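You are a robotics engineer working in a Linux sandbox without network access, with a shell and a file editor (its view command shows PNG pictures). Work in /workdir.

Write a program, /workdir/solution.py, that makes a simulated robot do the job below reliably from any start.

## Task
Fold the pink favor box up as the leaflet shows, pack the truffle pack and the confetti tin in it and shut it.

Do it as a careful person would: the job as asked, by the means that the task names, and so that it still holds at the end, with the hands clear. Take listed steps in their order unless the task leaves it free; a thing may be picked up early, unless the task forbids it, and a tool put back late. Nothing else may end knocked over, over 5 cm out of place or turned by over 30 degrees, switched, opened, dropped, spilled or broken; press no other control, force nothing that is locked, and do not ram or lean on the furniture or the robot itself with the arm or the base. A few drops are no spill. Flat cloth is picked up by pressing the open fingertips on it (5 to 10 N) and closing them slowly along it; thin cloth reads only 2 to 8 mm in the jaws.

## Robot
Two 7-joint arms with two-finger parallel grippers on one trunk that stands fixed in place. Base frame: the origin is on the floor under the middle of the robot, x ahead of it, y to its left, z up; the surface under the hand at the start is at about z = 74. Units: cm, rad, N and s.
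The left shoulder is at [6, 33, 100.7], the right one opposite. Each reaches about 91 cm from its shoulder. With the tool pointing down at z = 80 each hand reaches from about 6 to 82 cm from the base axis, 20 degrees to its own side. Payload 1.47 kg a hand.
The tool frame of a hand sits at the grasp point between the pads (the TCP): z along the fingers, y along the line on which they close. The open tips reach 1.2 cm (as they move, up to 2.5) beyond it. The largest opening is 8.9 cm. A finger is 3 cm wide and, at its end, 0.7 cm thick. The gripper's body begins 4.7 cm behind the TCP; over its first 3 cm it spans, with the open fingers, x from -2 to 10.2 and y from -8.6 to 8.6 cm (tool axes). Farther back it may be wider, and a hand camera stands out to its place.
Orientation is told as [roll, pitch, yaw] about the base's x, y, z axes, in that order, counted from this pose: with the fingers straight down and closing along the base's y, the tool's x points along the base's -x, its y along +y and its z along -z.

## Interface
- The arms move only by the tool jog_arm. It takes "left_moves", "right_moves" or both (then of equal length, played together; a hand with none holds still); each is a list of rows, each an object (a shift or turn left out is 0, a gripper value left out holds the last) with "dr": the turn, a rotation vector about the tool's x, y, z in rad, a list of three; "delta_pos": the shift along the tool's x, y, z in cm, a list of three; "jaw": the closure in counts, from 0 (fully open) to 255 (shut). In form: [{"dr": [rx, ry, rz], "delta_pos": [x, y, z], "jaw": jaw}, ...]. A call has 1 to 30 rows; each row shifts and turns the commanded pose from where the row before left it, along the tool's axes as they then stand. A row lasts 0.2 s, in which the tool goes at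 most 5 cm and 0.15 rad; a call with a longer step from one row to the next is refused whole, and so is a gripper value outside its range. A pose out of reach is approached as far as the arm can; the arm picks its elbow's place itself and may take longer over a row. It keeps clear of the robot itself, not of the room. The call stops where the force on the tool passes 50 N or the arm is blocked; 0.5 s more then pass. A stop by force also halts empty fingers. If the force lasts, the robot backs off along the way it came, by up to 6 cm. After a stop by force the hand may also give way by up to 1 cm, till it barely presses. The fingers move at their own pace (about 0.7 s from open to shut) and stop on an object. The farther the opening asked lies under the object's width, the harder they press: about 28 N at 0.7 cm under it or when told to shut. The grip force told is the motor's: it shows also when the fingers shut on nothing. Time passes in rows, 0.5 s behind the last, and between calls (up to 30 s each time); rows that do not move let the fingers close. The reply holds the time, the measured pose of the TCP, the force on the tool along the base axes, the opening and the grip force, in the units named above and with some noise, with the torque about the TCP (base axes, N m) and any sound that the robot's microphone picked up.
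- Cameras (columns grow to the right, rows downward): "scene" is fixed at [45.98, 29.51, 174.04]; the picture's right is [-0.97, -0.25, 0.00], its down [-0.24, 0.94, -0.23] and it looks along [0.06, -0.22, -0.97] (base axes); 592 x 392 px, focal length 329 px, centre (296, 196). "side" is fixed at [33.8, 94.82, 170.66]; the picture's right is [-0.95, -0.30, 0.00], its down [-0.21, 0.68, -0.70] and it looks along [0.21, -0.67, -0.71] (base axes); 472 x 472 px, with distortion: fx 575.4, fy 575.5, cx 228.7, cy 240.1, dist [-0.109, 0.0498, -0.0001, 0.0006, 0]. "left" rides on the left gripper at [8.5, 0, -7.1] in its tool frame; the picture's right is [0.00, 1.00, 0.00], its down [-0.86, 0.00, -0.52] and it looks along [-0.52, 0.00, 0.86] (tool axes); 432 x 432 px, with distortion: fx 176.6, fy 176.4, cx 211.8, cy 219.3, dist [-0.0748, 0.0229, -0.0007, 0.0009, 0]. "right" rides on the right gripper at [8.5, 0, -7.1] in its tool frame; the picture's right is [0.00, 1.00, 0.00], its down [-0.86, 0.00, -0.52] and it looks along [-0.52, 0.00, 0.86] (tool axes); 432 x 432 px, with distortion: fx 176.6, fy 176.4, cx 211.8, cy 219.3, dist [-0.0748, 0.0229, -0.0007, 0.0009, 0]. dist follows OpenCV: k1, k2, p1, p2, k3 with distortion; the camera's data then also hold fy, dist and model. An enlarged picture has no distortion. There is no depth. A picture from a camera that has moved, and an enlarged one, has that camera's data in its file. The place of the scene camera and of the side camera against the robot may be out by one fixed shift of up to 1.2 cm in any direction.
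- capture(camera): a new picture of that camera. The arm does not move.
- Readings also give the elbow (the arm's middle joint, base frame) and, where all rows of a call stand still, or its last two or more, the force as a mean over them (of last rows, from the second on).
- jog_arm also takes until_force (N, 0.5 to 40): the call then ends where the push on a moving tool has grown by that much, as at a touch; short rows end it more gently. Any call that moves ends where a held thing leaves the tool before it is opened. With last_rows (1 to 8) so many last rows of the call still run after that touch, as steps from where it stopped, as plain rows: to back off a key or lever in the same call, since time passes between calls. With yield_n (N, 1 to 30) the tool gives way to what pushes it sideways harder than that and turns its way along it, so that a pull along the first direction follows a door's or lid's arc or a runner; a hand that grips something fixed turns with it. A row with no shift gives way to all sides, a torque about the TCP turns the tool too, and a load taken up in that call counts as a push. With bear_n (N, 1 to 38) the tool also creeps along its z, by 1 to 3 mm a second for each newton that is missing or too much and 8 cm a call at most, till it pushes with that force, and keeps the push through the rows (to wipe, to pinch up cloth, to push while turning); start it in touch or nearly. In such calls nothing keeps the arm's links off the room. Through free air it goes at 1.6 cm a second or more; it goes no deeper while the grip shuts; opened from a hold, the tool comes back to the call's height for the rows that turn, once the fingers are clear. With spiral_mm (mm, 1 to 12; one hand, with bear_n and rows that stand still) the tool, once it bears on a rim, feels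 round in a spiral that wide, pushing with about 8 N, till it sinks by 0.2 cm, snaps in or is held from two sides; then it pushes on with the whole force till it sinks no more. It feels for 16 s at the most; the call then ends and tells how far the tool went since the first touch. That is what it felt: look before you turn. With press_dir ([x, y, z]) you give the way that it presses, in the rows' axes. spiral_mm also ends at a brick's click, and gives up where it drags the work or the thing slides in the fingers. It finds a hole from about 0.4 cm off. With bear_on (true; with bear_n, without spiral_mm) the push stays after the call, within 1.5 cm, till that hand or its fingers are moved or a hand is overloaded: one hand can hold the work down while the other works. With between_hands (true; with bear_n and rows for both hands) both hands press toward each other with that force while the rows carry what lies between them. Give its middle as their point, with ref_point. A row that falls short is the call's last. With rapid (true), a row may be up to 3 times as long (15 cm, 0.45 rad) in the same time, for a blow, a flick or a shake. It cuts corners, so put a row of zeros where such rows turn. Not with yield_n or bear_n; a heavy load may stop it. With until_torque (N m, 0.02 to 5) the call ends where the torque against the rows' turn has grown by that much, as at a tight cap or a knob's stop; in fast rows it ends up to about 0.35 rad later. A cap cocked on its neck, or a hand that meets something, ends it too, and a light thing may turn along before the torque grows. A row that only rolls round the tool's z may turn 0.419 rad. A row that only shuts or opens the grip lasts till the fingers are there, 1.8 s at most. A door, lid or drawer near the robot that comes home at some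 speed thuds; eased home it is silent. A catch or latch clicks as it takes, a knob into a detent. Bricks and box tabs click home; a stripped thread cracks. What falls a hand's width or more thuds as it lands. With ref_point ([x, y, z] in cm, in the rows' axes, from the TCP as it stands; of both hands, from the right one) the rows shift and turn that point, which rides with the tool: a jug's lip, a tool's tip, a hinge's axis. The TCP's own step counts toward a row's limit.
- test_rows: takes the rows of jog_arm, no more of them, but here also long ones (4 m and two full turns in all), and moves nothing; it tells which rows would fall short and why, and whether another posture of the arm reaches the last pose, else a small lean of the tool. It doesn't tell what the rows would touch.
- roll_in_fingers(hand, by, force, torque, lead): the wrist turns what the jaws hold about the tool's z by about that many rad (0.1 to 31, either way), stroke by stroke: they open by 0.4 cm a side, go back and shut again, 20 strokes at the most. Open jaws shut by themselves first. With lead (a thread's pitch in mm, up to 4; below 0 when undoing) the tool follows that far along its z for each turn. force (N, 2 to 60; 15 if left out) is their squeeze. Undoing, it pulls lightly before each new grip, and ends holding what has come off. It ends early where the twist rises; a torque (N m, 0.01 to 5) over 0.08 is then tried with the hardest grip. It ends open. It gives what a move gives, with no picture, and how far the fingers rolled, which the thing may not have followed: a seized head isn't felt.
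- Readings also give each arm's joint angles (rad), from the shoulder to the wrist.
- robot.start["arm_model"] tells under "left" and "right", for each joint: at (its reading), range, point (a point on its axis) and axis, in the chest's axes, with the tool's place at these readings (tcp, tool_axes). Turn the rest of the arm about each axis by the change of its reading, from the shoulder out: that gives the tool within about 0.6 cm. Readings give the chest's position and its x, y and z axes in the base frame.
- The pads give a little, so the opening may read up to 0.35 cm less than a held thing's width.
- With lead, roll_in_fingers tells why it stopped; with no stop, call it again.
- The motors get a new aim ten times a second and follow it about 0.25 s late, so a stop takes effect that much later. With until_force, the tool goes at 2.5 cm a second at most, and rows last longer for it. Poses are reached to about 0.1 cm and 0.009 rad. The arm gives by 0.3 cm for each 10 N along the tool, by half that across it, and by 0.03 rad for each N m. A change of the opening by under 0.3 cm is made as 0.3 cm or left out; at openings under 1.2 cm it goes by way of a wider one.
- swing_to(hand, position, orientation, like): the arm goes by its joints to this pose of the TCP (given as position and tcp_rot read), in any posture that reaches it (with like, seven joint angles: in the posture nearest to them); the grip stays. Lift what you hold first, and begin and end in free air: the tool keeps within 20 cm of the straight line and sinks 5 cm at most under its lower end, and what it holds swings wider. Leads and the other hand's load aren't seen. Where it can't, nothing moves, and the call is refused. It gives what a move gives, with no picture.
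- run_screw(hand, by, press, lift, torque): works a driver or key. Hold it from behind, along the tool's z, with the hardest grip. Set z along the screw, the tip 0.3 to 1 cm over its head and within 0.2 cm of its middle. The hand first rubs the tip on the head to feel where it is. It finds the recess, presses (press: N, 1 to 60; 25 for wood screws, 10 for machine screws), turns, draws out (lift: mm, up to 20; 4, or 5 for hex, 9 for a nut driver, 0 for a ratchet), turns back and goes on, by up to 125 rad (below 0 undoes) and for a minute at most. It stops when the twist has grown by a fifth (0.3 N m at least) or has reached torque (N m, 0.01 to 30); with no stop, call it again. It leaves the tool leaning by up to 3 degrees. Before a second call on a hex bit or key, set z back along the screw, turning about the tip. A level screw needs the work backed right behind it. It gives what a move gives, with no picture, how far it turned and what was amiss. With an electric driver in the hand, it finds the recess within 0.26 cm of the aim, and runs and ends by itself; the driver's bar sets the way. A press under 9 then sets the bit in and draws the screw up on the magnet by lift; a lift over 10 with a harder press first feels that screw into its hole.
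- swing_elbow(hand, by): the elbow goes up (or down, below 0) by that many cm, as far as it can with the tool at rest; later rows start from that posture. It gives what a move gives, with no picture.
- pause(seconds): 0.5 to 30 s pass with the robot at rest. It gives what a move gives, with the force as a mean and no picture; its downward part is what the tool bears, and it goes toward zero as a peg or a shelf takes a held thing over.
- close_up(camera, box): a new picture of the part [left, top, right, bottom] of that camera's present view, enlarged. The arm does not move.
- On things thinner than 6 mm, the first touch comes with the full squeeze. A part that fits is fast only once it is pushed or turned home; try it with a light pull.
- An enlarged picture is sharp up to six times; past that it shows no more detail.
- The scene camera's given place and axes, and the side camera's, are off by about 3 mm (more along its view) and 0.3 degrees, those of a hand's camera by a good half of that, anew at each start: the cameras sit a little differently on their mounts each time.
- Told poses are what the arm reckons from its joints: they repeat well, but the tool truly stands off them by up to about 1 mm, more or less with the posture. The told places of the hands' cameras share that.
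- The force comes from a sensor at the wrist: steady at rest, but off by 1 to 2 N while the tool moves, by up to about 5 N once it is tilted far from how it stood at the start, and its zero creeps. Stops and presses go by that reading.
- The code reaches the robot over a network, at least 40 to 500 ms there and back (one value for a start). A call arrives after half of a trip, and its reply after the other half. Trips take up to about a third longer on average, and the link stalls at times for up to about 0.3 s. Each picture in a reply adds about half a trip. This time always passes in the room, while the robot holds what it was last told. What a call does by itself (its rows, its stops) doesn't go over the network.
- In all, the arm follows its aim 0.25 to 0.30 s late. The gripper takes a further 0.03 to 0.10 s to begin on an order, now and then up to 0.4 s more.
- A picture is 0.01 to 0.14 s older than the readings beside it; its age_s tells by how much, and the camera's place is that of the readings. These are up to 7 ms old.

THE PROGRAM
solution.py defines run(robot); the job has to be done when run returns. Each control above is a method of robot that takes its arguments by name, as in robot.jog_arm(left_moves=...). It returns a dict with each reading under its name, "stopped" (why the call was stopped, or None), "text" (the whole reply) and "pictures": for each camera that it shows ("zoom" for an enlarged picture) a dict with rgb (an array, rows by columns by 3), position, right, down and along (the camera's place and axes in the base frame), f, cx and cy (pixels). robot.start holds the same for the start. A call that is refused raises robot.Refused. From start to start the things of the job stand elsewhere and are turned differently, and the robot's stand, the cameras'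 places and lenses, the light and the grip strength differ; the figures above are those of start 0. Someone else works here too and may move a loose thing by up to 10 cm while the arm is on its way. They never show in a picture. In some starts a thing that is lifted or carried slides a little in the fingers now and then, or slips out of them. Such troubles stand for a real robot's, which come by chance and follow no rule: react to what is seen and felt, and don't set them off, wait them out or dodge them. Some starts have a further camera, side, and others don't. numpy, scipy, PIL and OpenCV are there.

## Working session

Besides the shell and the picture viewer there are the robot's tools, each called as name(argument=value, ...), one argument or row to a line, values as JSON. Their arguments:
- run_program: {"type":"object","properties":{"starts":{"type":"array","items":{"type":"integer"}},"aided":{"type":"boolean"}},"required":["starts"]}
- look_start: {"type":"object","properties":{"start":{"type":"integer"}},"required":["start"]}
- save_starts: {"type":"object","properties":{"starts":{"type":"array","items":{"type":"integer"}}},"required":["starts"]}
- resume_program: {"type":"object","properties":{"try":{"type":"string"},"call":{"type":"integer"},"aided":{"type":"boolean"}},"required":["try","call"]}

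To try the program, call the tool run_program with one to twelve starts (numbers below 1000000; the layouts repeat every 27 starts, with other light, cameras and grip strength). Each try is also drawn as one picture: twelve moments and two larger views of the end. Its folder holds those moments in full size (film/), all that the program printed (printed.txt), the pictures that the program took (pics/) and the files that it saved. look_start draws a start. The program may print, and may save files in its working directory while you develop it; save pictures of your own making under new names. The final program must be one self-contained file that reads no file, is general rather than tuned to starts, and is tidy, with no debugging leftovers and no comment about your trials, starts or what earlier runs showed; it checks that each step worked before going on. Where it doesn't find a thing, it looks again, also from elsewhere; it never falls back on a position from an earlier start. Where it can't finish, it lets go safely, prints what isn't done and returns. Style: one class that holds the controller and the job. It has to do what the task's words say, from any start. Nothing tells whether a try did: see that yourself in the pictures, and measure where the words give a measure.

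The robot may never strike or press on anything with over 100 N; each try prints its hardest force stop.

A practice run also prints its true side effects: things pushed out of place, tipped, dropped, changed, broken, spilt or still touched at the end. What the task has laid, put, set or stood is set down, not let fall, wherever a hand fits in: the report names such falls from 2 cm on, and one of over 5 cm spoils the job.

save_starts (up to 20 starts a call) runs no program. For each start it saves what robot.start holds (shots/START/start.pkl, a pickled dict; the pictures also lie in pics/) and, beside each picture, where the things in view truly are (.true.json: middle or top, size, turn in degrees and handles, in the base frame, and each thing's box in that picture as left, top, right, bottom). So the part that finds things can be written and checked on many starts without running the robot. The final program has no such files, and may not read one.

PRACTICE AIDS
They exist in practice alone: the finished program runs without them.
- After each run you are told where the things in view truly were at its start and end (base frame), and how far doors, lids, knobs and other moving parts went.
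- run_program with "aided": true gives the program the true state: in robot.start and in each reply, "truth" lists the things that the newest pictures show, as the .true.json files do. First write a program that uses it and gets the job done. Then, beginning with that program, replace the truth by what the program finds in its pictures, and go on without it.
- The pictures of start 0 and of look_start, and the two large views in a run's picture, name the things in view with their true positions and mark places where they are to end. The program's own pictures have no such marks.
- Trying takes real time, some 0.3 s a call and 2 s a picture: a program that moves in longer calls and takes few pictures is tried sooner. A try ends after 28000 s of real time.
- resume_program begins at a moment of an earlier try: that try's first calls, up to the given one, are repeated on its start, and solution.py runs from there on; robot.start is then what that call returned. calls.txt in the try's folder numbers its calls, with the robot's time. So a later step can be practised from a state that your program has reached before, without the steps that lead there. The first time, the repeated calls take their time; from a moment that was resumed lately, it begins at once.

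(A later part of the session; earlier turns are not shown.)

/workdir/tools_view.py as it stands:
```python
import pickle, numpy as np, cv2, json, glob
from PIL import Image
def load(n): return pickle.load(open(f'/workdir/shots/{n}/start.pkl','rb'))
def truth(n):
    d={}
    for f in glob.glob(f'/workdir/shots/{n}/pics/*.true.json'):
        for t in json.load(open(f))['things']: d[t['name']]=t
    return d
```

run_program(
  starts=[0],
  aided=true,
)

```text
start 0: the program ran to its end; ended at 2 s after 9 calls; force stops 0; side effects: none; picture: runs/003_start0/film.png
truly, at the start (base frame, cm): pink favor box middle [58.6, 1.9, 74.1], turned -19.0 degrees; truffle pack middle [52.3, -26.4, 74.9], turned -20.0 degrees; pink favor box inside top [58.6, 2.0, 74.3], turned -19.0 degrees; confetti tin middle [61.2, 38.0, 74.9], turned -32.0 degrees; pink favor box inner wall middle [53.4, -13.1, 74.1], turned to -0.0 degrees (shut 90.0, open 0.0); pink favor box left front ear middle [44.7, -3.1, 74.1], turned to -0.0 degrees (shut 90.0, open 0.0); pink favor box wall top middle [54.4, -10.1, 74.1], turned to -0.0 degrees (shut 90.0, open 0.0); pink favor box front wall middle [55.4, -7.1, 74.1], turned to -0.0 degrees (shut 90.0, open 0.0); pink favor box left back ear middle [50.7, 14.4, 74.1], turned to 0.0 degrees (shut 90.0, open 0.0); pink favor box left side middle [47.7, 5.7, 74.1], turned to -0.0 degrees (shut 90.0, open 0.0); pink favor box left lid wing middle [55.0, 23.0, 74.1], turned to 0.0 degrees (shut 90.0, open 0.0); pink favor box right front ear middle [66.4, -10.6, 74.1], turned to -0.0 degrees (shut 90.0, open 0.0); coupe glass middle [59.0, -36.7, 78.4], turned -90.0 degrees; pink favor box back wall middle [61.7,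 10.9, 74.1], turned to -0.0 degrees (shut 90.0, open 0.0); pink favor box lid middle [64.6, 19.4, 74.1], turned to -0.0 degrees (shut 90.0, open 0.0); pink favor box right side middle [69.4, -1.9, 74.1], turned to -0.0 degrees (shut 90.0, open 0.0)
truly, at the end (base frame, cm): pink favor box middle [58.6, 1.9, 74.1], turned -19.0 degrees; truffle pack middle [52.3, -26.4, 74.9], turned -20.0 degrees; pink favor box inside top [58.6, 2.0, 74.3], turned -19.0 degrees; confetti tin middle [61.2, 38.0, 74.9], turned -32.0 degrees; pink favor box inner wall middle [53.4, -13.1, 74.1], turned to -0.0 degrees (shut 90.0, open 0.0); pink favor box left front ear middle [44.7, -3.1, 74.1], turned to -0.0 degrees (shut 90.0, open 0.0); pink favor box wall top middle [54.4, -10.1, 74.1], turned to -0.0 degrees (shut 90.0, open 0.0); pink favor box front wall middle [55.4, -7.1, 74.1], turned to -0.0 degrees (shut 90.0, open 0.0); pink favor box left back ear middle [50.7, 14.4, 74.1], turned to 0.0 degrees (shut 90.0, open 0.0); pink favor box left side middle [47.7, 5.7, 74.1], turned to -0.0 degrees (shut 90.0, open 0.0); pink favor box left lid wing middle [55.0, 23.0, 74.1], turned to 0.0 degrees (shut 90.0, open 0.0); pink favor box right front ear middle [66.4, -10.6, 74.1], turned to -0.0 degrees (shut 90.0, open 0.0); coupe glass middle [59.0, -36.7, 78.4], turned -90.0 degrees; pink favor box back wall middle [61.7, 10.9, 74.1], turned to -0.0 degrees (shut 90.0, open 0.0); pink favor box lid middle [64.6, 19.4, 74.1], turned to -0.0 degrees (shut 90.0, open 0.0); pink favor box right side middle [69.4, -1.9, 74.1], turned to -0.0 degrees (shut 90.0, open 0.0)
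truly, parts that move: pink favor box inner wall turns from 90 (shut) to 0 (open) degrees: -0 at the start, -0 to -0 on the way, -0 at the end; pink favor box left front ear turns from 90 (shut) to 0 (open) degrees: -0 at the start, -0 to -0 on the way, -0 at the end; pink favor box wall top turns from 90 (shut) to 0 (open) degrees: -0 at the start, -0 to -0 on the way, -0 at the end; pink favor box front wall turns from 90 (shut) to 0 (open) degrees: -0 at the start, -0 to -0 on the way, -0 at the end; pink favor box left back ear turns from 90 (shut) to 0 (open) degrees: 0 at the start, 0 to 0 on the way, 0 at the end; pink favor box left side turns from 90 (shut) to 0 (open) degrees: -0 at the start, -0 to -0 on the way, -0 at the end; pink favor box left lid wing turns from 90 (shut) to 0 (open) degrees: 0 at the start, 0 to 0 on the way, 0 at the end; pink favor box right front ear turns from 90 (shut) to 0 (open) degrees: -0 at the start, -0 to -0 on the way, -0 at the end
2.01 times; it has an f, cx and cy of its own
{'position': array([ 45.98,  29.51, 174.04]), 'right': array([-0.968 , -0.2509,  0.    ]), 'down': array([-0.2442,  0.9421, -0.23  ]), 'along': array([ 0.0577, -0.2227, -0.9732]), 'f': 661.9, 'cx': 595.0, 'cy': 353.8, 'age_s': 0.04, 'rgb': (392, 592, 3)}
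4.69 times; it has an f, cx and cy of its own
```

View /workdir/tmp/m0.png

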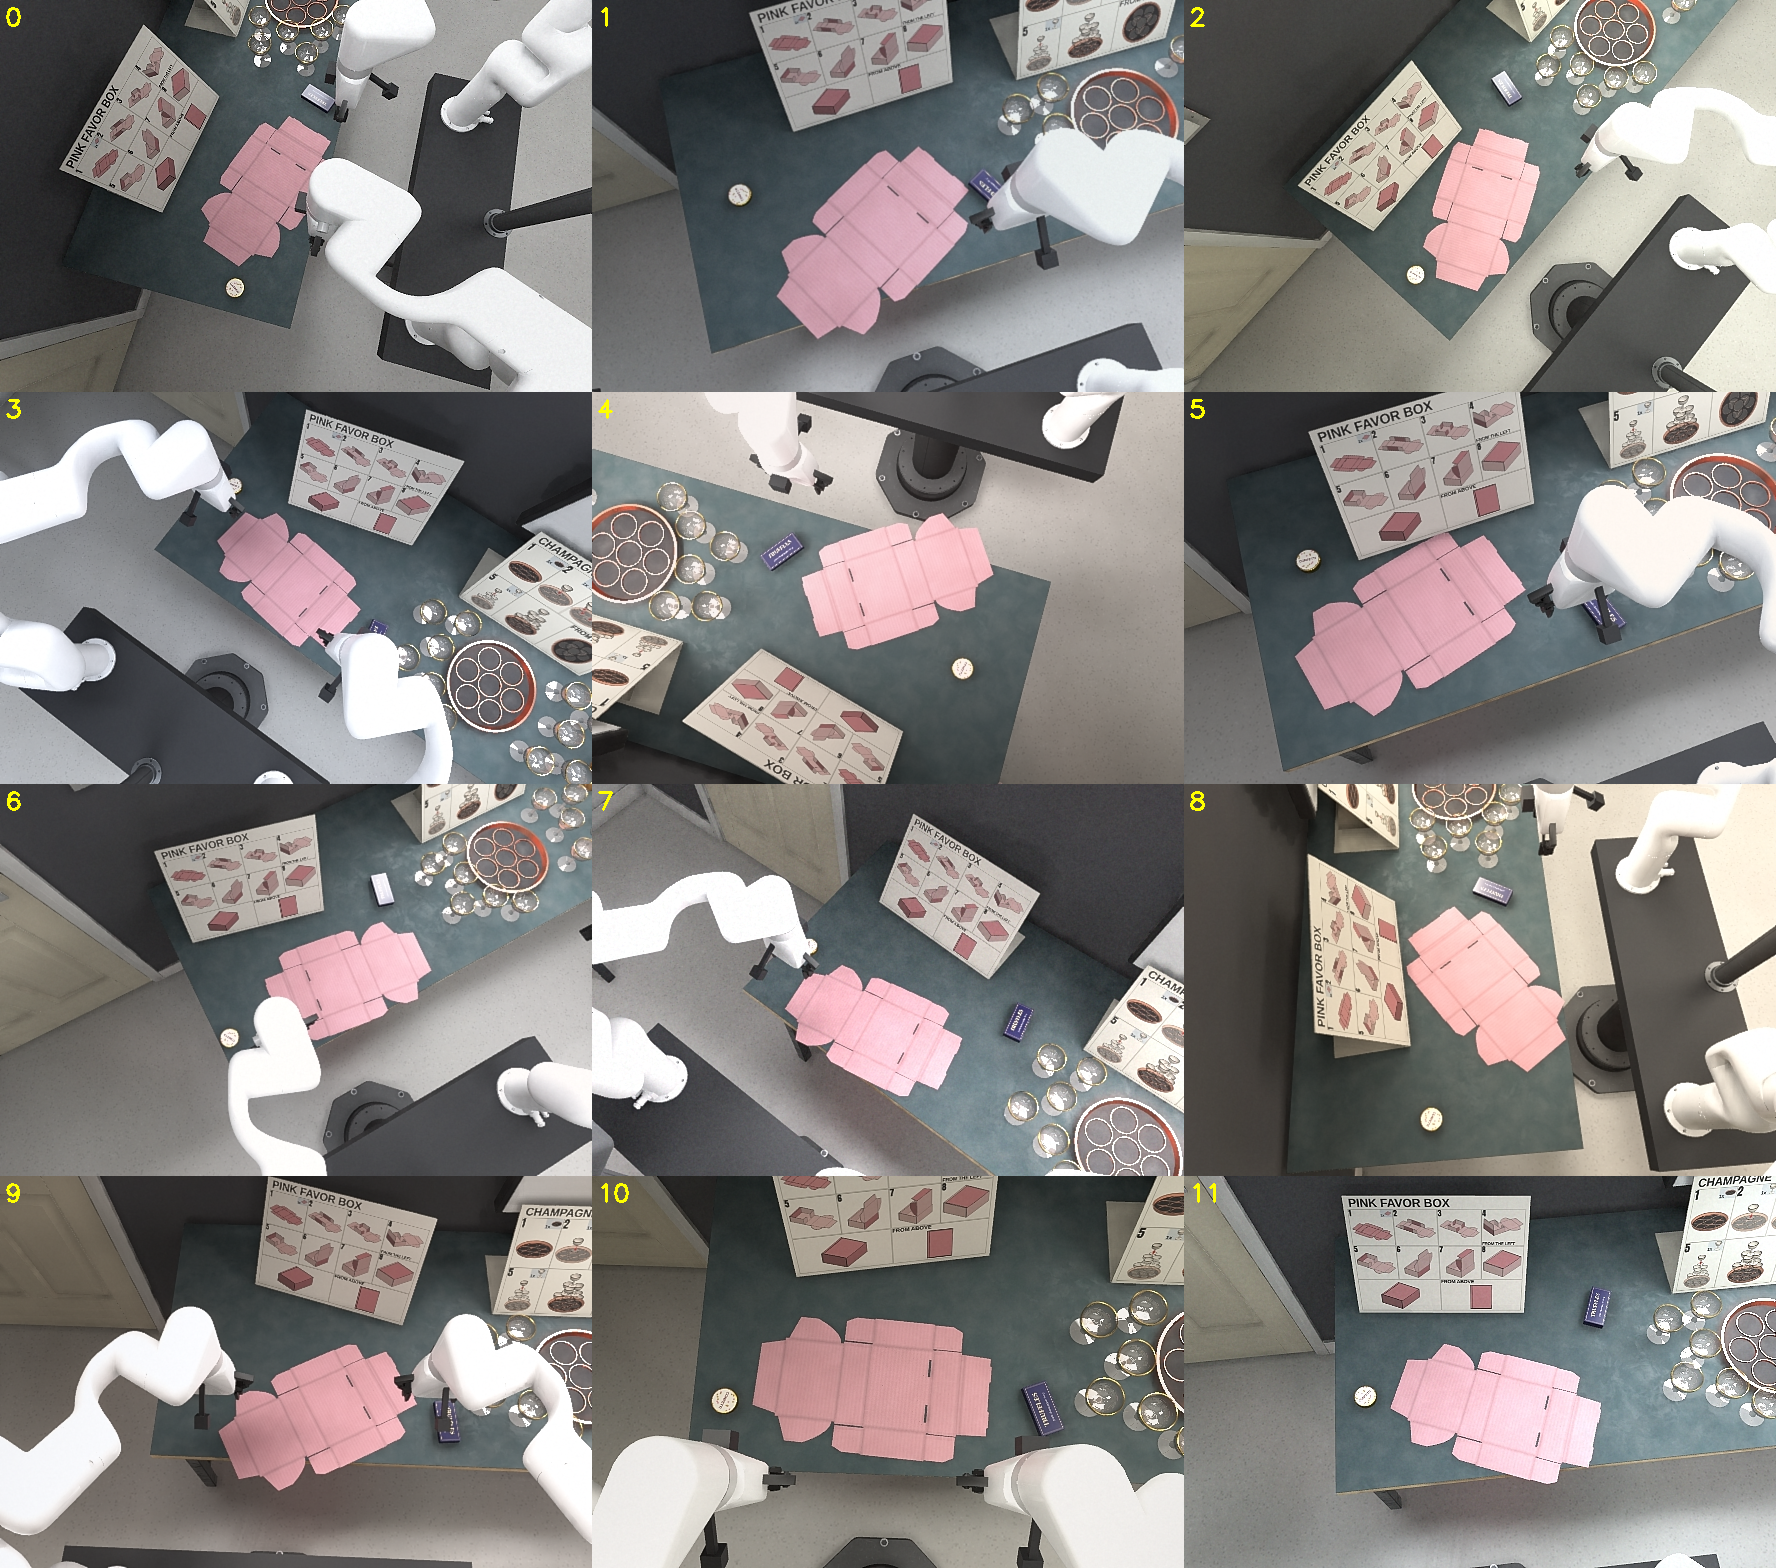

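View /workdir/tmp/m1.png

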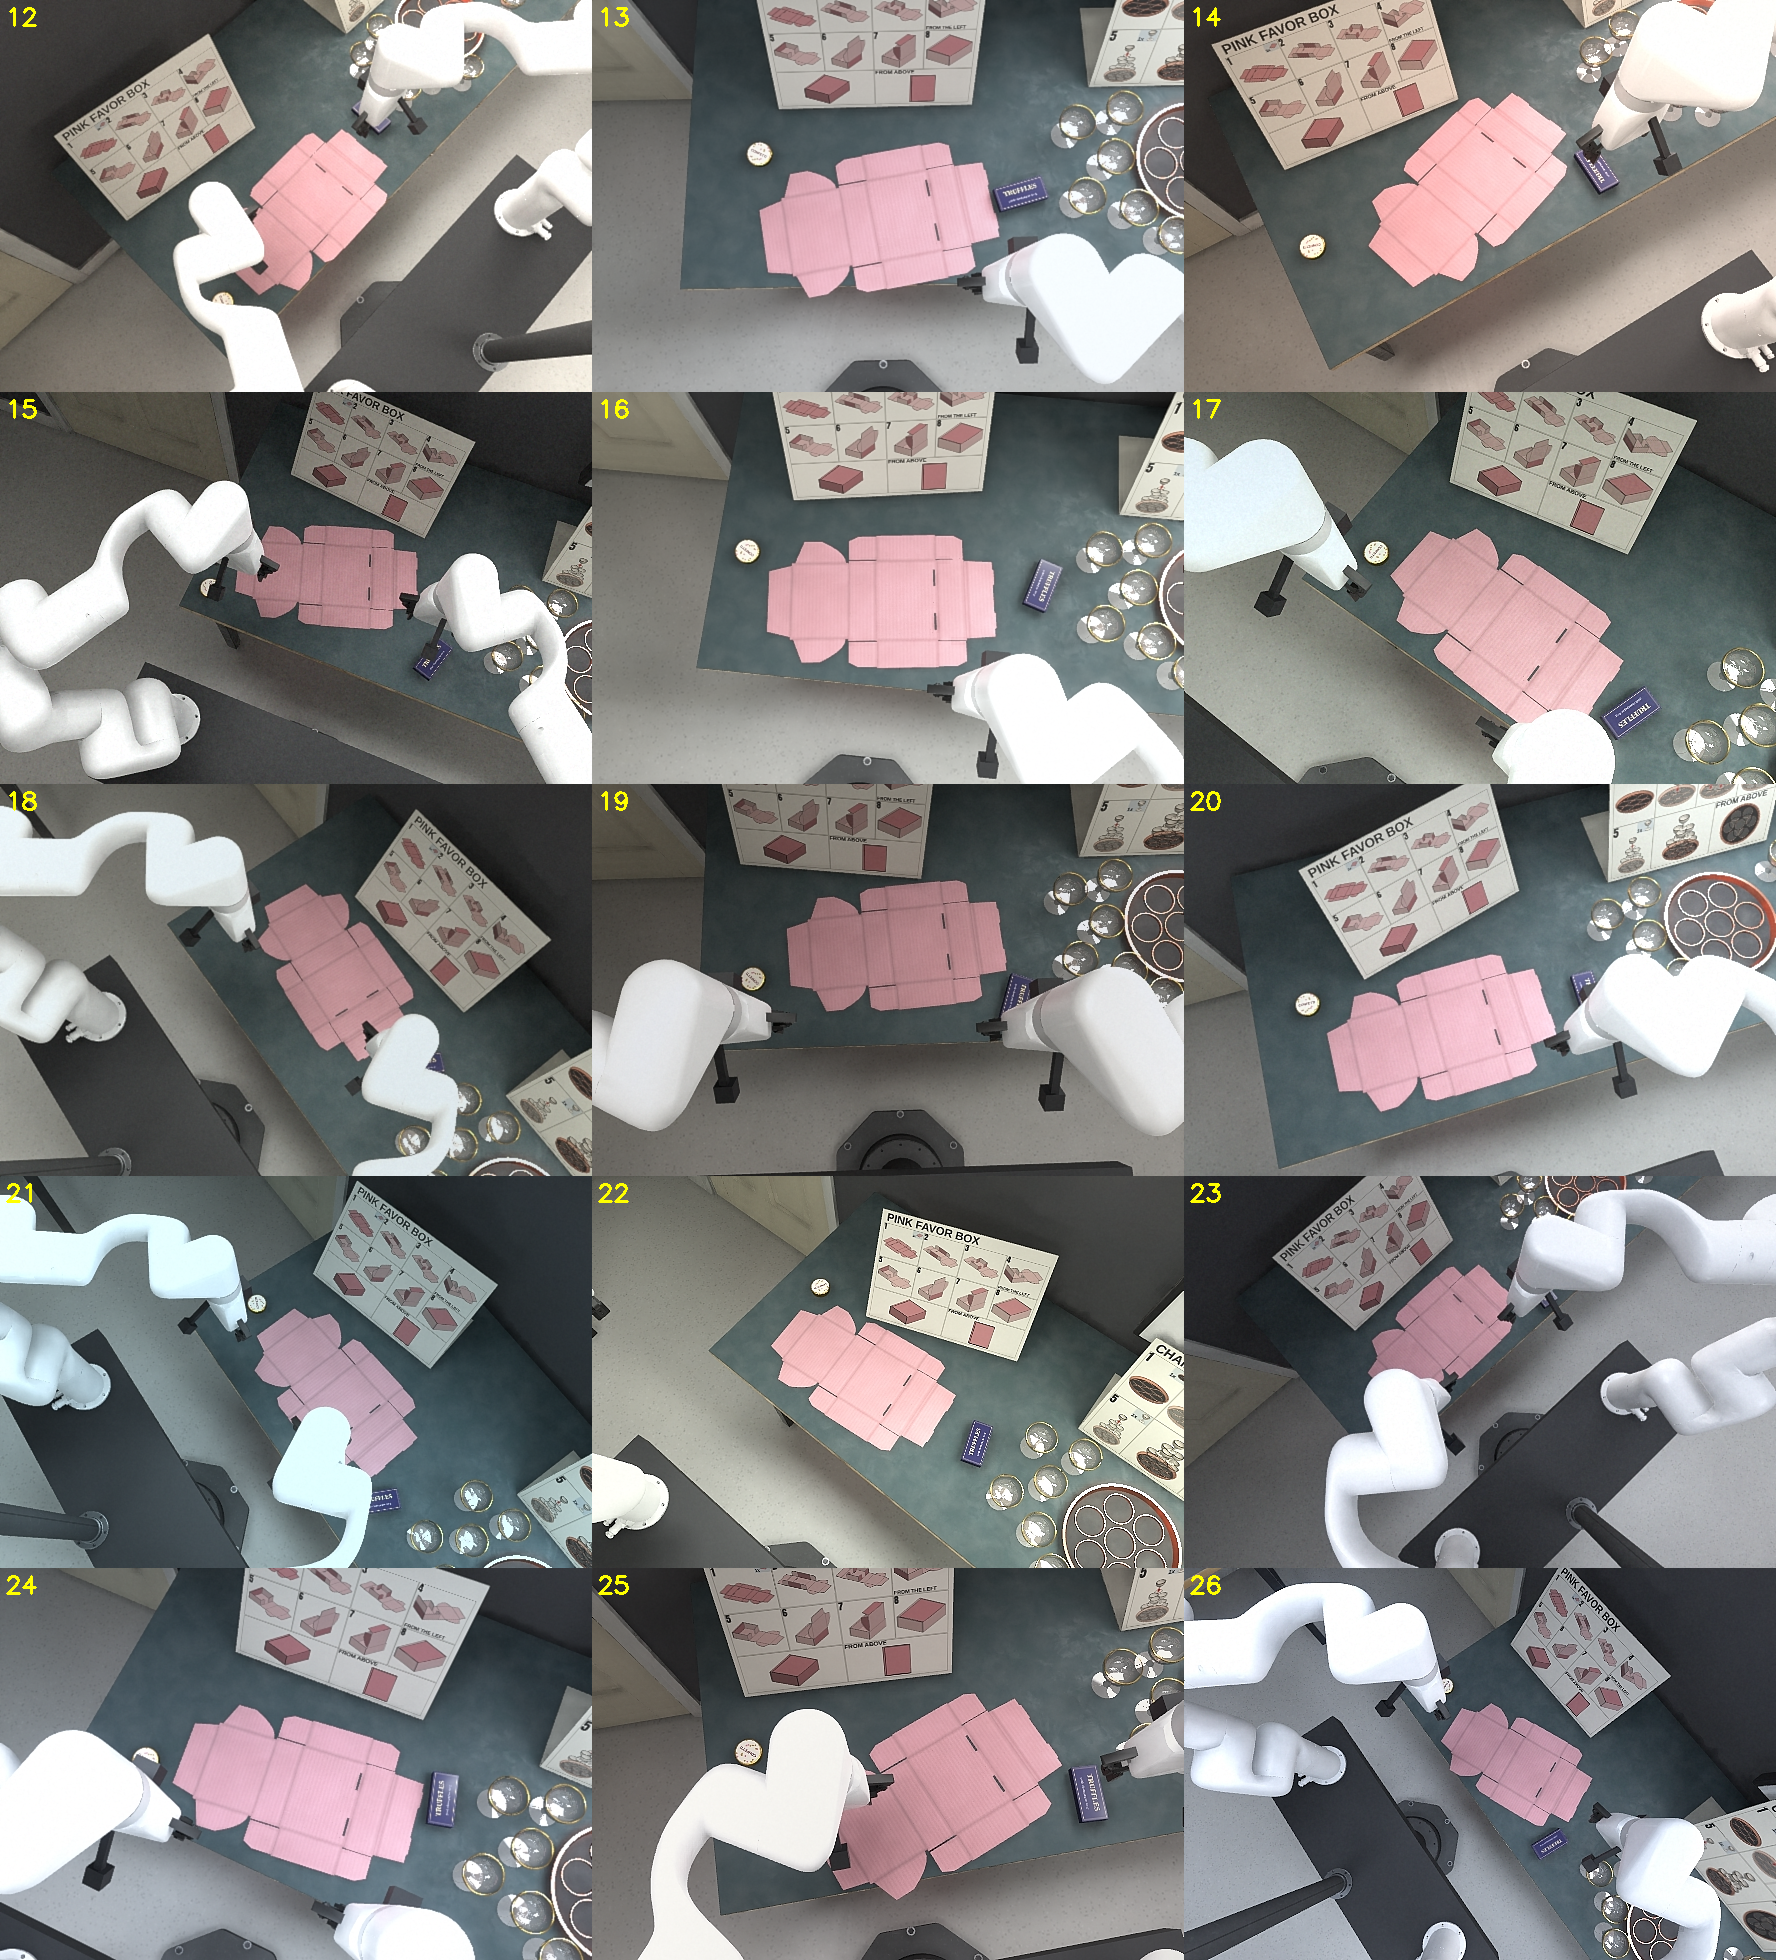

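```bash
cd /workdir; ls -R runs/003_start0 | head -60; cat runs/003_start0/calls.txt
```

```text
runs/003_start0:
calls.txt
film
film.png
pics
printed.txt
solution.py

runs/003_start0/film:
00_0s.png
01_0s.png
02_0s.png
03_0s.png
04_0s.png
05_0s.png
06_2s.png
07_2s.png
08_2s.png
09_2s.png
10_2s.png
11_2s.png

runs/003_start0/pics:
000_left.json
000_left.png
000_right.json
000_right.png
000_scene.json
000_scene.png
000_side.json
000_side.png
001_zoom.json
001_zoom.png
002_zoom.json
002_zoom.png
003_zoom.json
003_zoom.png
004_zoom.json
004_zoom.png
005_zoom.json
005_zoom.png
006_zoom.json
006_zoom.png
007_zoom.json
007_zoom.png
008_zoom.json
008_zoom.png
009_zoom.json
009_zoom.png
1 0.1 s close_up
2 0.3 s close_up
3 0.6 s close_up
4 0.8 s close_up
5 1.1 s close_up
6 1.3 s close_up
7 1.5 s close_up
8 1.8 s close_up
9 2.0 s close_up
```

```bash
cd /workdir; cat > solution.py <<'E'
import numpy as np
def run(robot):
    for box in ([158,32,255,96],[250,32,347,96],[158,66,255,130],[250,66,347,130]):
        robot.close_up(camera='scene',box=box)
    robot.close_up(camera='scene',box=[195,160,430,315])
    for box in ([200,165,315,241],[200,215,315,291],[310,175,425,251],[310,235,425,311],[260,165,375,241]):
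        robot.close_up(camera='scene',box=box)
E
```

```text
(no output)
```

run_program(
  starts=[11],
  aided=true,
)

```text
start 11: the program ran to its end; ended at 1 s after 10 calls; force stops 0; side effects: none; picture: runs/004_start11/film.png
truly, at the start (base frame, cm): pink favor box middle [51.9, -8.0, 74.1], turned -22.0 degrees; truffle pack middle [78.0, -32.1, 74.9], turned -22.0 degrees; pink favor box inside top [52.0, -7.9, 74.3], turned -22.0 degrees; confetti tin middle [59.9, 27.5, 74.9], turned -50.0 degrees; coupe glass middle [46.0, -63.3, 78.4], turned -90.0 degrees; coupe glass middle [51.5, -56.5, 78.4], turned -90.0 degrees; coupe glass middle [54.1, -46.7, 78.4], turned -90.0 degrees; coupe glass middle [61.9, -53.1, 78.4], turned -90.0 degrees; coupe glass middle [51.4, -90.3, 78.4], turned -90.0 degrees; drip tray middle [62.5, -73.5, 74.9], turned -90.0 degrees
truly, at the end (base frame, cm): pink favor box middle [51.9, -8.0, 74.1], turned -22.0 degrees; truffle pack middle [78.0, -32.1, 74.9], turned -22.0 degrees; pink favor box inside top [52.0, -7.9, 74.3], turned -22.0 degrees; confetti tin middle [59.9, 27.5, 74.9], turned -50.0 degrees; coupe glass middle [46.0, -63.3, 78.4], turned -90.0 degrees; coupe glass middle [51.5, -56.5, 78.4], turned -90.0 degrees; coupe glass middle [54.1, -46.7, 78.4], turned -90.0 degrees; coupe glass middle [61.9, -53.1, 78.4], turned -90.0 degrees; coupe glass middle [51.4, -90.3, 78.4], turned -90.0 degrees; drip tray middle [62.5, -73.5, 74.9], turned -90.0 degrees
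```

```bash
cd /workdir; ls runs; python3 -c "
from PIL import Image; import numpy as np,glob
d=sorted(glob.glob('runs/*start11'))[-1]
ims=[np.array(Image.open(f'{d}/pics/00{i}_zoom.png').convert('RGB')) for i in range(1,5)]
Image.fromarray(np.vstack([np.hstack(ims[:2]),np.hstack(ims[2:])])).resize((1776,1176),Image.LANCZOS).save('tmp/a.png')
ims=[np.array(Image.open(f'{d}/pics/0{i:02d}_zoom.png').convert('RGB')) for i in (6,8,7,9)]
Image.fromarray(np.vstack([np.hstack(ims[:2]),np.hstack(ims[2:])])).resize((1776,1176),Image.LANCZOS).save('tmp/b.png')
"
```

```text
003_start0
004_start11
```

View /workdir/tmp/a.png

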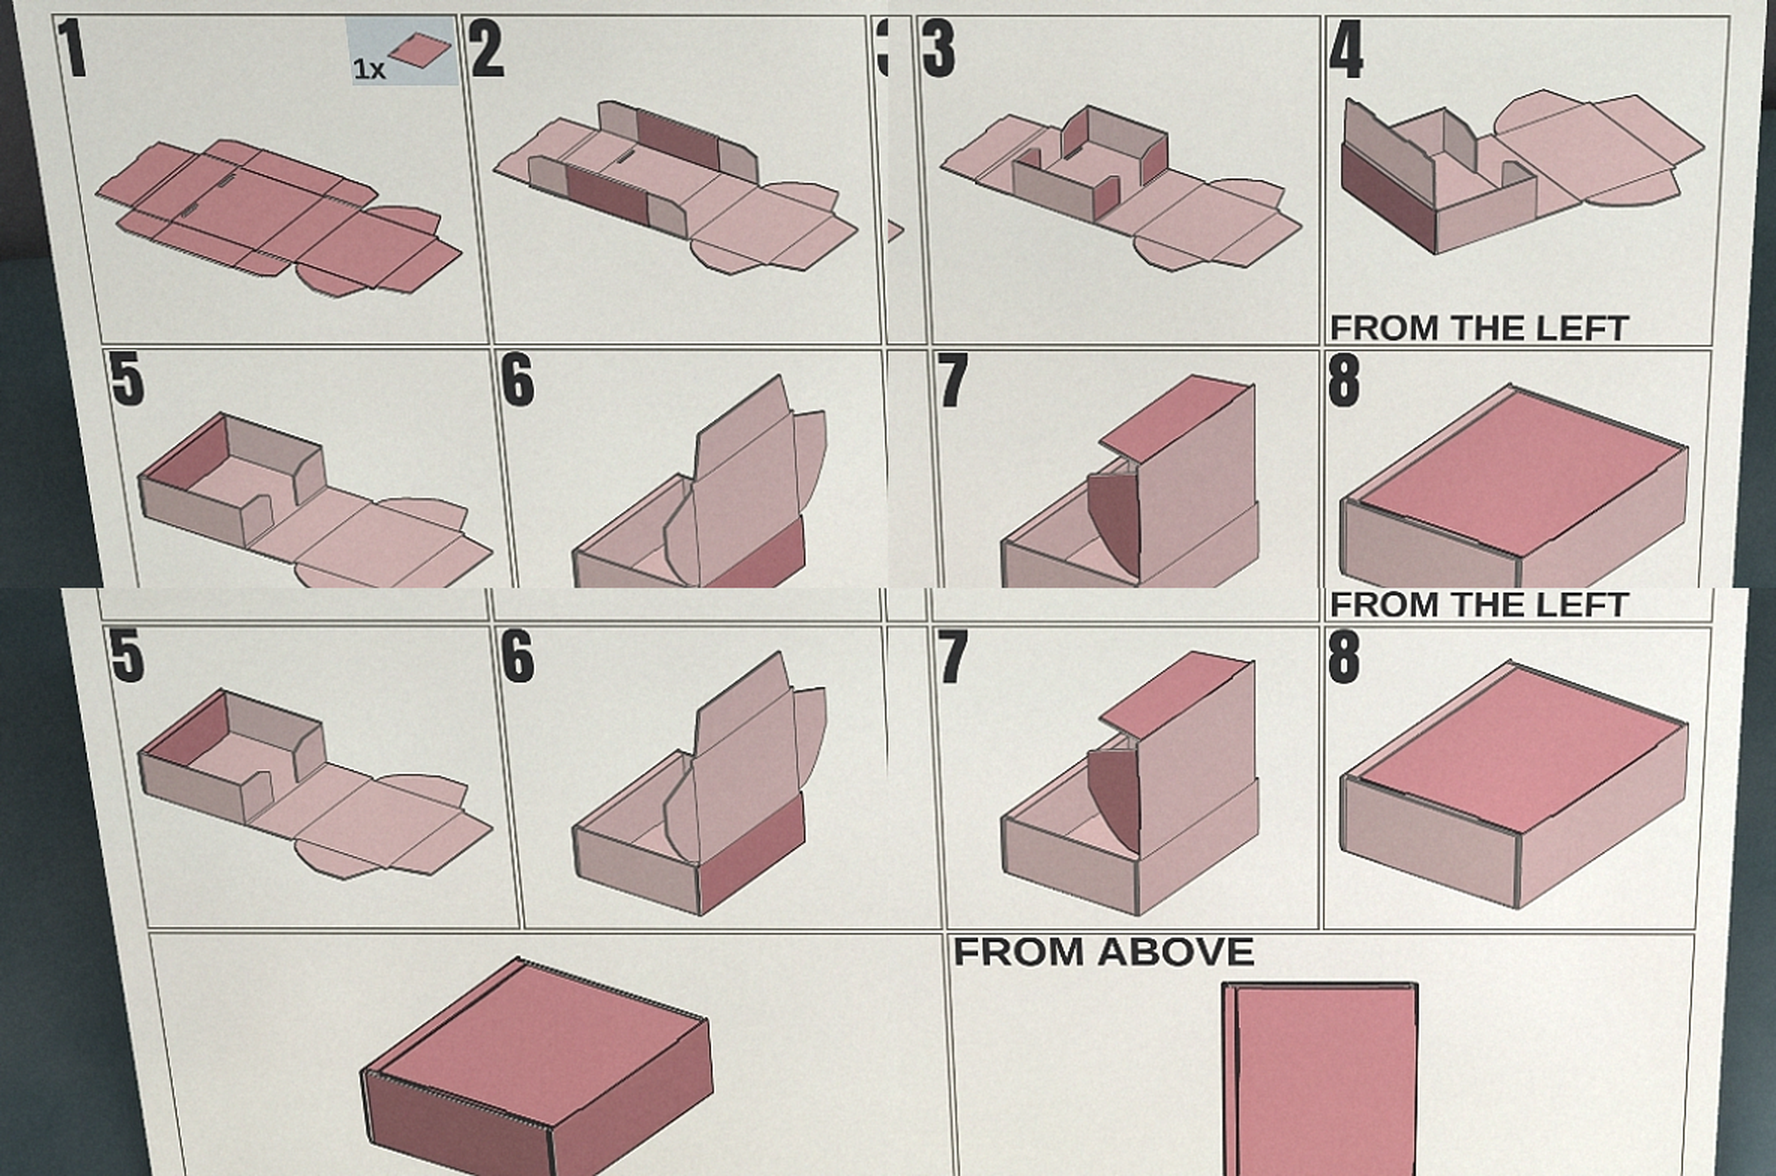

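View /workdir/tmp/b.png

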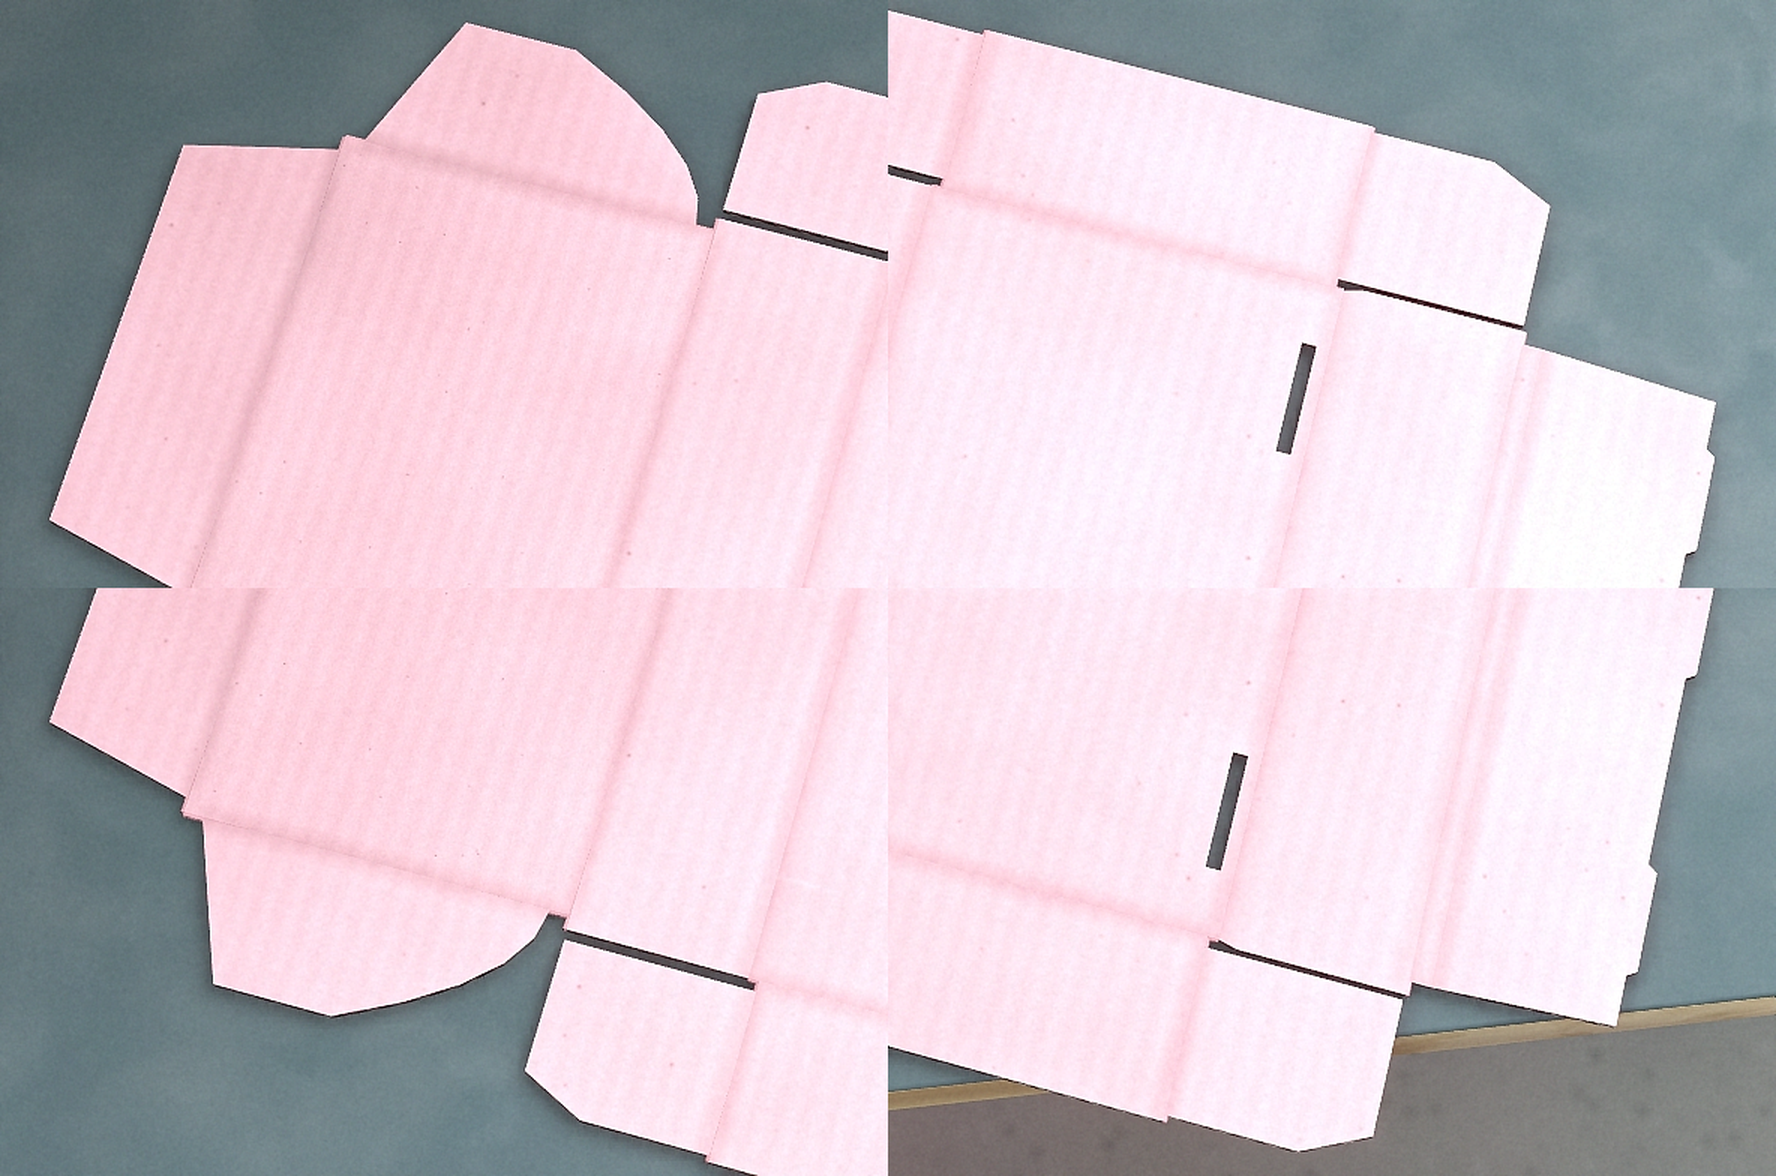

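```bash
cd /workdir; which gcc g++ cc; python3 -c "import matplotlib; print(matplotlib.__version__)"; cat runs/004_start11/pics/005_zoom.json; cat > geo.py <<'E'
import numpy as np, cv2, json
from PIL import Image
def loadpic(path):
    p=json.load(open(path.replace('.png','.json')))
    p={k:(np.array(v) if isinstance(v,list) else v) for k,v in p.items()}
    p['rgb']=np.array(Image.open(path).convert('RGB')); return p
def project(p,P):
    d=np.asarray(P,float)-p['position']
    z=d@p['along']; x=d@p['right']/z; y=d@p['down']/z
    if 'dist' in p:
        k1,k2,p1,p2,k3=p['dist']; r=x*x+y*y; s=1+k1*r+k2*r*r+k3*r**3
        x,y=x*s+2*p1*x*y+p2*(r+2*x*x), y*s+p1*(r+2*y*y)+2*p2*x*y
    return np.stack([p['cx']+p['f']*x,p['cy']+p.get('fy',p['f'])*y],-1)
def rectify(p,o,ex,ey,xr,yr,s):
    xs=np.arange(xr[0],xr[1],1/s); ys=np.arange(yr[1],yr[0],-1/s)
    X,Y=np.meshgrid(xs,ys)
    P=np.asarray(o)+X[...,None]*np.asarray(ex)+Y[...,None]*np.asarray(ey)
    uv=project(p,P).astype(np.float32)-0.5
    return cv2.remap(p['rgb'],uv[...,0],uv[...,1],cv2.INTER_LINEAR)
def grid(im,xr,yr,s,step=1,col=(0,0,255)):
    im=im.copy(); o=im.copy()
    for x in np.arange(np.ceil(xr[0]),xr[1],step):
        c=int(round((x-xr[0])*s)); cv2.line(o,(c,0),(c,im.shape[0]),col,1)
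    for y in np.arange(np.ceil(yr[0]),yr[1],step):
        c=int(round((yr[1]-y)*s)); cv2.line(o,(0,c),(im.shape[1],c),col,1)
    im=cv2.addWeighted(im,0.7,o,0.3,0)
    for x in np.arange(np.ceil(xr[0]),xr[1],step):
        c=int(round((x-xr[0])*s)); cv2.putText(im,f'{x:g}',(c+1,11),0,0.38,(255,255,0),1)
    for y in np.arange(np.ceil(yr[0]),yr[1],step):
        c=int(round((yr[1]-y)*s)); cv2.putText(im,f'{y:g}',(1,c-1),0,0.38,(255,255,0),1)
    return im
E
python3 -c "
from geo import *
from tools_view import *
# averaged hinge geometry in the box frame
import collections
acc=collections.defaultdict(list)
for n in range(27):
    t=truth(n); b=t['pink favor box']; a=np.radians(b['yaw']); R=np.array([[np.cos(a),-np.sin(a),0],[np.sin(a),np.cos(a),0],[0,0,1]])
    c=np.array(b['centre']); c[2]=74
    for k,v in t.items():
        if 'pivot' in v:
            acc[k+' pivot'].append((np.array(v['pivot'])-c)@R); acc[k+' centre'].append((np.array(v['centre'])-c)@R)
            if 'handles' in v: acc[k+' handle'].append((np.array(v['handles'][0])-c)@R)
        if 'top' in v: acc[k].append((np.array(v['top'])-c)@R)
for k,v in sorted(acc.items()): print(k,len(v),np.mean(v,0).round(2),np.std(v,0).round(2))
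"
cat > kit.py <<'E'
import numpy as np, cv2, json
from scipy.spatial.transform import Rotation as Rot
R0=np.diag([-1.,1.,-1.])
def rz(a): return Rot.from_euler('z',a,degrees=True).as_matrix()
def rx(a): return Rot.from_euler('x',a,degrees=True).as_matrix()
def ry(a): return Rot.from_euler('y',a,degrees=True).as_matrix()
def unit(v): v=np.asarray(v,float); return v/np.linalg.norm(v)
def project(p,P):
    d=np.asarray(P,float)-p['position']
    z=d@p['along']; x=d@p['right']/z; y=d@p['down']/z
    if 'dist' in p:
        k1,k2,p1,p2,k3=p['dist']; r=x*x+y*y; s=1+k1*r+k2*r*r+k3*r**3
        x,y=x*s+2*p1*x*y+p2*(r+2*x*x), y*s+p1*(r+2*y*y)+2*p2*x*y
    return np.stack([p['cx']+p['f']*x,p['cy']+p.get('fy',p['f'])*y],-1)
class Kit:
    def __init__(s,robot):
        s.robot=robot; s.r=robot.start; s.cmd={}; s.cams={}; s.truth={}
        s.take(robot.start)
        for h in ('left','right'): s.sync(h)
    def take(s,r):
        if 'left_position' in r: s.r=r
        for c,p in r.get('pictures',{}).items():
            if c in('scene','side'): s.cams[c]=p
        t=r.get('truth')
        if t:
            for x in (t['things'] if isinstance(t,dict) else t): s.truth[x['name']]=x
        return r
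    def pose(s,h): return np.array(s.r[h+'_position']),Rot.from_euler('xyz',s.r[h+'_tcp_rot']).as_matrix()@R0
    def sync(s,h): s.cmd[h]=s.pose(h)
    def zoom(s,cam,P,half):
        if cam not in s.cams: s.take(s.robot.capture(camera=cam))
        p=s.cams[cam]; uv=project(p,P); H,W=p['rgb'].shape[:2]
        k=half*p['f']/((np.asarray(P)-p['position'])@p['along'])
        kx=k*W/H
        box=[int(max(0,uv[0]-kx)),int(max(0,uv[1]-k)),int(min(W,uv[0]+kx)),int(min(H,uv[1]+k))]
        return s.take(s.robot.close_up(camera=cam,box=box))['pictures']['zoom']
    def go(s,left=None,right=None,step=4.0,turn=0.14,**kw):
        ways={h:w for h,w in (('left',left),('right',right)) if w is not None}
        ways={h:(w if isinstance(w,list) else [w]) for h,w in ways.items()}
        n=max(len(w) for w in ways.values())
        for h,w in ways.items(): w+= [w[-1]]*(n-len(w))
        rows={h:[] for h in ways}; cur={h:s.cmd[h] for h in ways}; ends={h:[] for h in ways}
        for i in range(n):
            m=1
            for h,w in ways.items():
                p,R=cur[h]; m=max(m,np.linalg.norm(w[i][0]-p)/step,Rot.from_matrix(R.T@w[i][1]).magnitude()/turn)
            m=int(np.ceil(m-1e-6))
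            for h,w in ways.items():
                p,R=cur[h]; dp=(np.asarray(w[i][0])-p)/m; dr=Rot.from_matrix(R.T@w[i][1]).as_rotvec()/m
                for k in range(m):
                    row={'delta_pos':(R.T@dp).tolist(),'dr':dr.tolist()}
                    if len(w[i])>2 and w[i][2] is not None: row['jaw']=int(w[i][2])
                    rows[h].append(row); p=p+dp; R=R@Rot.from_rotvec(dr).as_matrix(); ends[h].append((p,R))
                cur[h]=(p,R)
        N=len(next(iter(rows.values())))
        for a in range(0,N,30):
            r=s.take(s.robot.jog_arm(**{h+'_moves':v[a:a+30] for h,v in rows.items()},**kw))
            for h in ways: s.cmd[h]=ends[h][min(a+30,N)-1]
            if r['stopped'] or 'bear_n' in kw:
                if r['stopped']: print('  STOPPED',r['stopped'])
                for h in ways: s.sync(h)
                if r['stopped']: break
        return r
E
cat > mk.sh <<'E'
#!/bin/bash
cat "$@" > /workdir/solution.py
E
chmod +x mk.sh; cat > e.py <<'E'
def run(robot):
    k=Kit(robot)
    cam=k.cams['side']['position']
    P=np.array([50,20,105.])
    v=unit(P-cam)
    # tool x along the line of sight (camera mount toward the viewer or away)
    z=unit(np.array([0,0,-1.])-v*(-v[2])); 
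    for name,x in (('x',-v),):
        R=np.stack([x,np.cross(z,x),z],1)
        r=k.go(left=(P,R),right=(np.array([40,-35,100.]),R0))
        print(r['text'],list(r['pictures']))
        for jaw in (0,128,255):
            r=k.go(left=(P,R,jaw)); print(jaw,r['left_gripper_width'],r['left_position'],r['left_tcp_rot'],r['time_s'])
            k.zoom('side',P-z*4,9)
        k.zoom('side',P-z*12,18)
    y=-v; R=np.stack([np.cross(y,z),y,z],1)
    r=k.go(left=(P,R)); print(r['text'])
    k.zoom('side',P-z*4,9)
    k.zoom('side',P-z*12,18)
E
./mk.sh kit.py e.py
```

```text
{"position": [13.83, 4.97, 195.66], "right": [-0.1063, -0.9943, 0.0], "down": [-0.9174, 0.0981, -0.3856], "along": [0.3834, -0.041, -0.9227], "f": 1356.6, "cx": 254.4, "cy": 91.5, "age_s": 0.11}pink favor box back wall centre 23 [-0.02  9.5   0.1 ] [0.06 0.03 0.  ]
pink favor box back wall pivot 23 [-0.01  6.64  0.1 ] [0.05 0.03 0.  ]
pink favor box front wall centre 23 [-0.01 -9.55  0.1 ] [0.06 0.04 0.  ]
pink favor box front wall pivot 23 [-0.   -6.68  0.1 ] [0.04 0.05 0.  ]
pink favor box inner wall centre 24 [ -0.   -15.87   0.1 ] [0.08 0.03 0.02]
pink favor box inner wall handle 24 [-1.000e-02 -1.788e+01  1.000e-01] [0.08 0.04 0.02]
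pink favor box inner wall pivot 24 [ -0.   -13.06   0.1 ] [0.07 0.04 0.02]
pink favor box inside 27 [-0.01  0.15  0.3 ] [0.04 0.05 0.  ]
pink favor box left back ear centre 23 [-11.52   9.23   0.1 ] [0.06 0.08 0.  ]
pink favor box left back ear handle 23 [-10.42  11.49   0.1 ] [0.06 0.07 0.  ]
pink favor box left back ear pivot 23 [-11.6   6.3   0.1] [0.05 0.07 0.  ]
pink favor box left front ear centre 24 [-11.51  -9.29   0.1 ] [0.07 0.07 0.  ]
pink favor box left front ear handle 24 [-10.39 -11.53   0.1 ] [0.07 0.07 0.  ]
pink favor box left front ear pivot 24 [-11.58  -6.34   0.1 ] [0.04 0.06 0.  ]
pink favor box left lid wing centre 20 [-10.32  18.81   0.1 ] [0.09 0.07 0.  ]
pink favor box left lid wing handle 20 [-12.3   20.22   0.1 ] [0.09 0.08 0.  ]
pink favor box left lid wing pivot 20 [-8.22 18.5   0.1 ] [0.09 0.06 0.  ]
pink favor box left side centre 23 [-1.153e+01 -1.000e-02  1.000e-01] [0.03 0.07 0.  ]
pink favor box left side pivot 23 [-8.66 -0.02  0.1 ] [0.05 0.06 0.  ]
pink favor box lid centre 13 [-0.03 18.5   0.1 ] [0.08 0.04 0.  ]
pink favor box lid flap centre 13 [-0.03 27.03  0.1 ] [0.12 0.03 0.  ]
pink favor box lid flap handle 13 [-0.03 28.73  0.1 ] [0.13 0.04 0.  ]
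pink favor box lid flap pivot 13 [-0.03 24.65  0.1 ] [0.09 0.02 0.  ]
pink favor box lid pivot 13 [-0.03 12.33  0.1 ] [0.06 0.04 0.  ]
pink favor box right back ear centre 5 [11.45  9.26  0.1 ] [0.07 0.04 0.  ]
pink favor box right back ear handle 5 [11.05 11.52  0.1 ] [0.06 0.04 0.  ]
pink favor box right back ear pivot 5 [11.57  6.33  0.1 ] [0.05 0.05 0.  ]
pink favor box right front ear centre 11 [11.48 -9.27  0.1 ] [0.05 0.04 0.  ]
pink favor box right front ear handle 11 [ 11.05 -11.54   0.1 ] [0.06 0.04 0.  ]
pink favor box right front ear pivot 11 [11.55 -6.35  0.1 ] [0.04 0.05 0.  ]
pink favor box right lid wing centre 8 [10.24 18.8   0.1 ] [0.07 0.02 0.  ]
pink favor box right lid wing handle 8 [12.26 20.25  0.1 ] [0.09 0.04 0.  ]
pink favor box right lid wing pivot 8 [ 8.13 18.54  0.1 ] [0.09 0.04 0.  ]
pink favor box right side centre 4 [11.47 -0.04  0.1 ] [0.02 0.04 0.  ]
pink favor box right side pivot 4 [ 8.64 -0.02  0.1 ] [0.03 0.05 0.  ]
pink favor box wall top centre 24 [ -0.   -12.73   0.1 ] [0.07 0.04 0.02]
pink favor box wall top pivot 24 [ -0.   -12.38   0.1 ] [0.06 0.04 0.  ]which: no gcc in (/usr/local/sbin:/usr/local/bin:/usr/sbin:/usr/bin:/sbin:/bin)
which: no g++ in (/usr/local/sbin:/usr/local/bin:/usr/sbin:/usr/bin:/sbin:/bin)
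which: no cc in (/usr/local/sbin:/usr/local/bin:/usr/sbin:/usr/bin:/sbin:/bin)
Traceback (most recent call last):
  File "<string>", line 1, in <module>
    import matplotlib; print(matplotlib.__version__)
    ^^^^^^^^^^^^^^^^^
ModuleNotFoundError: No module named 'matplotlib'
```

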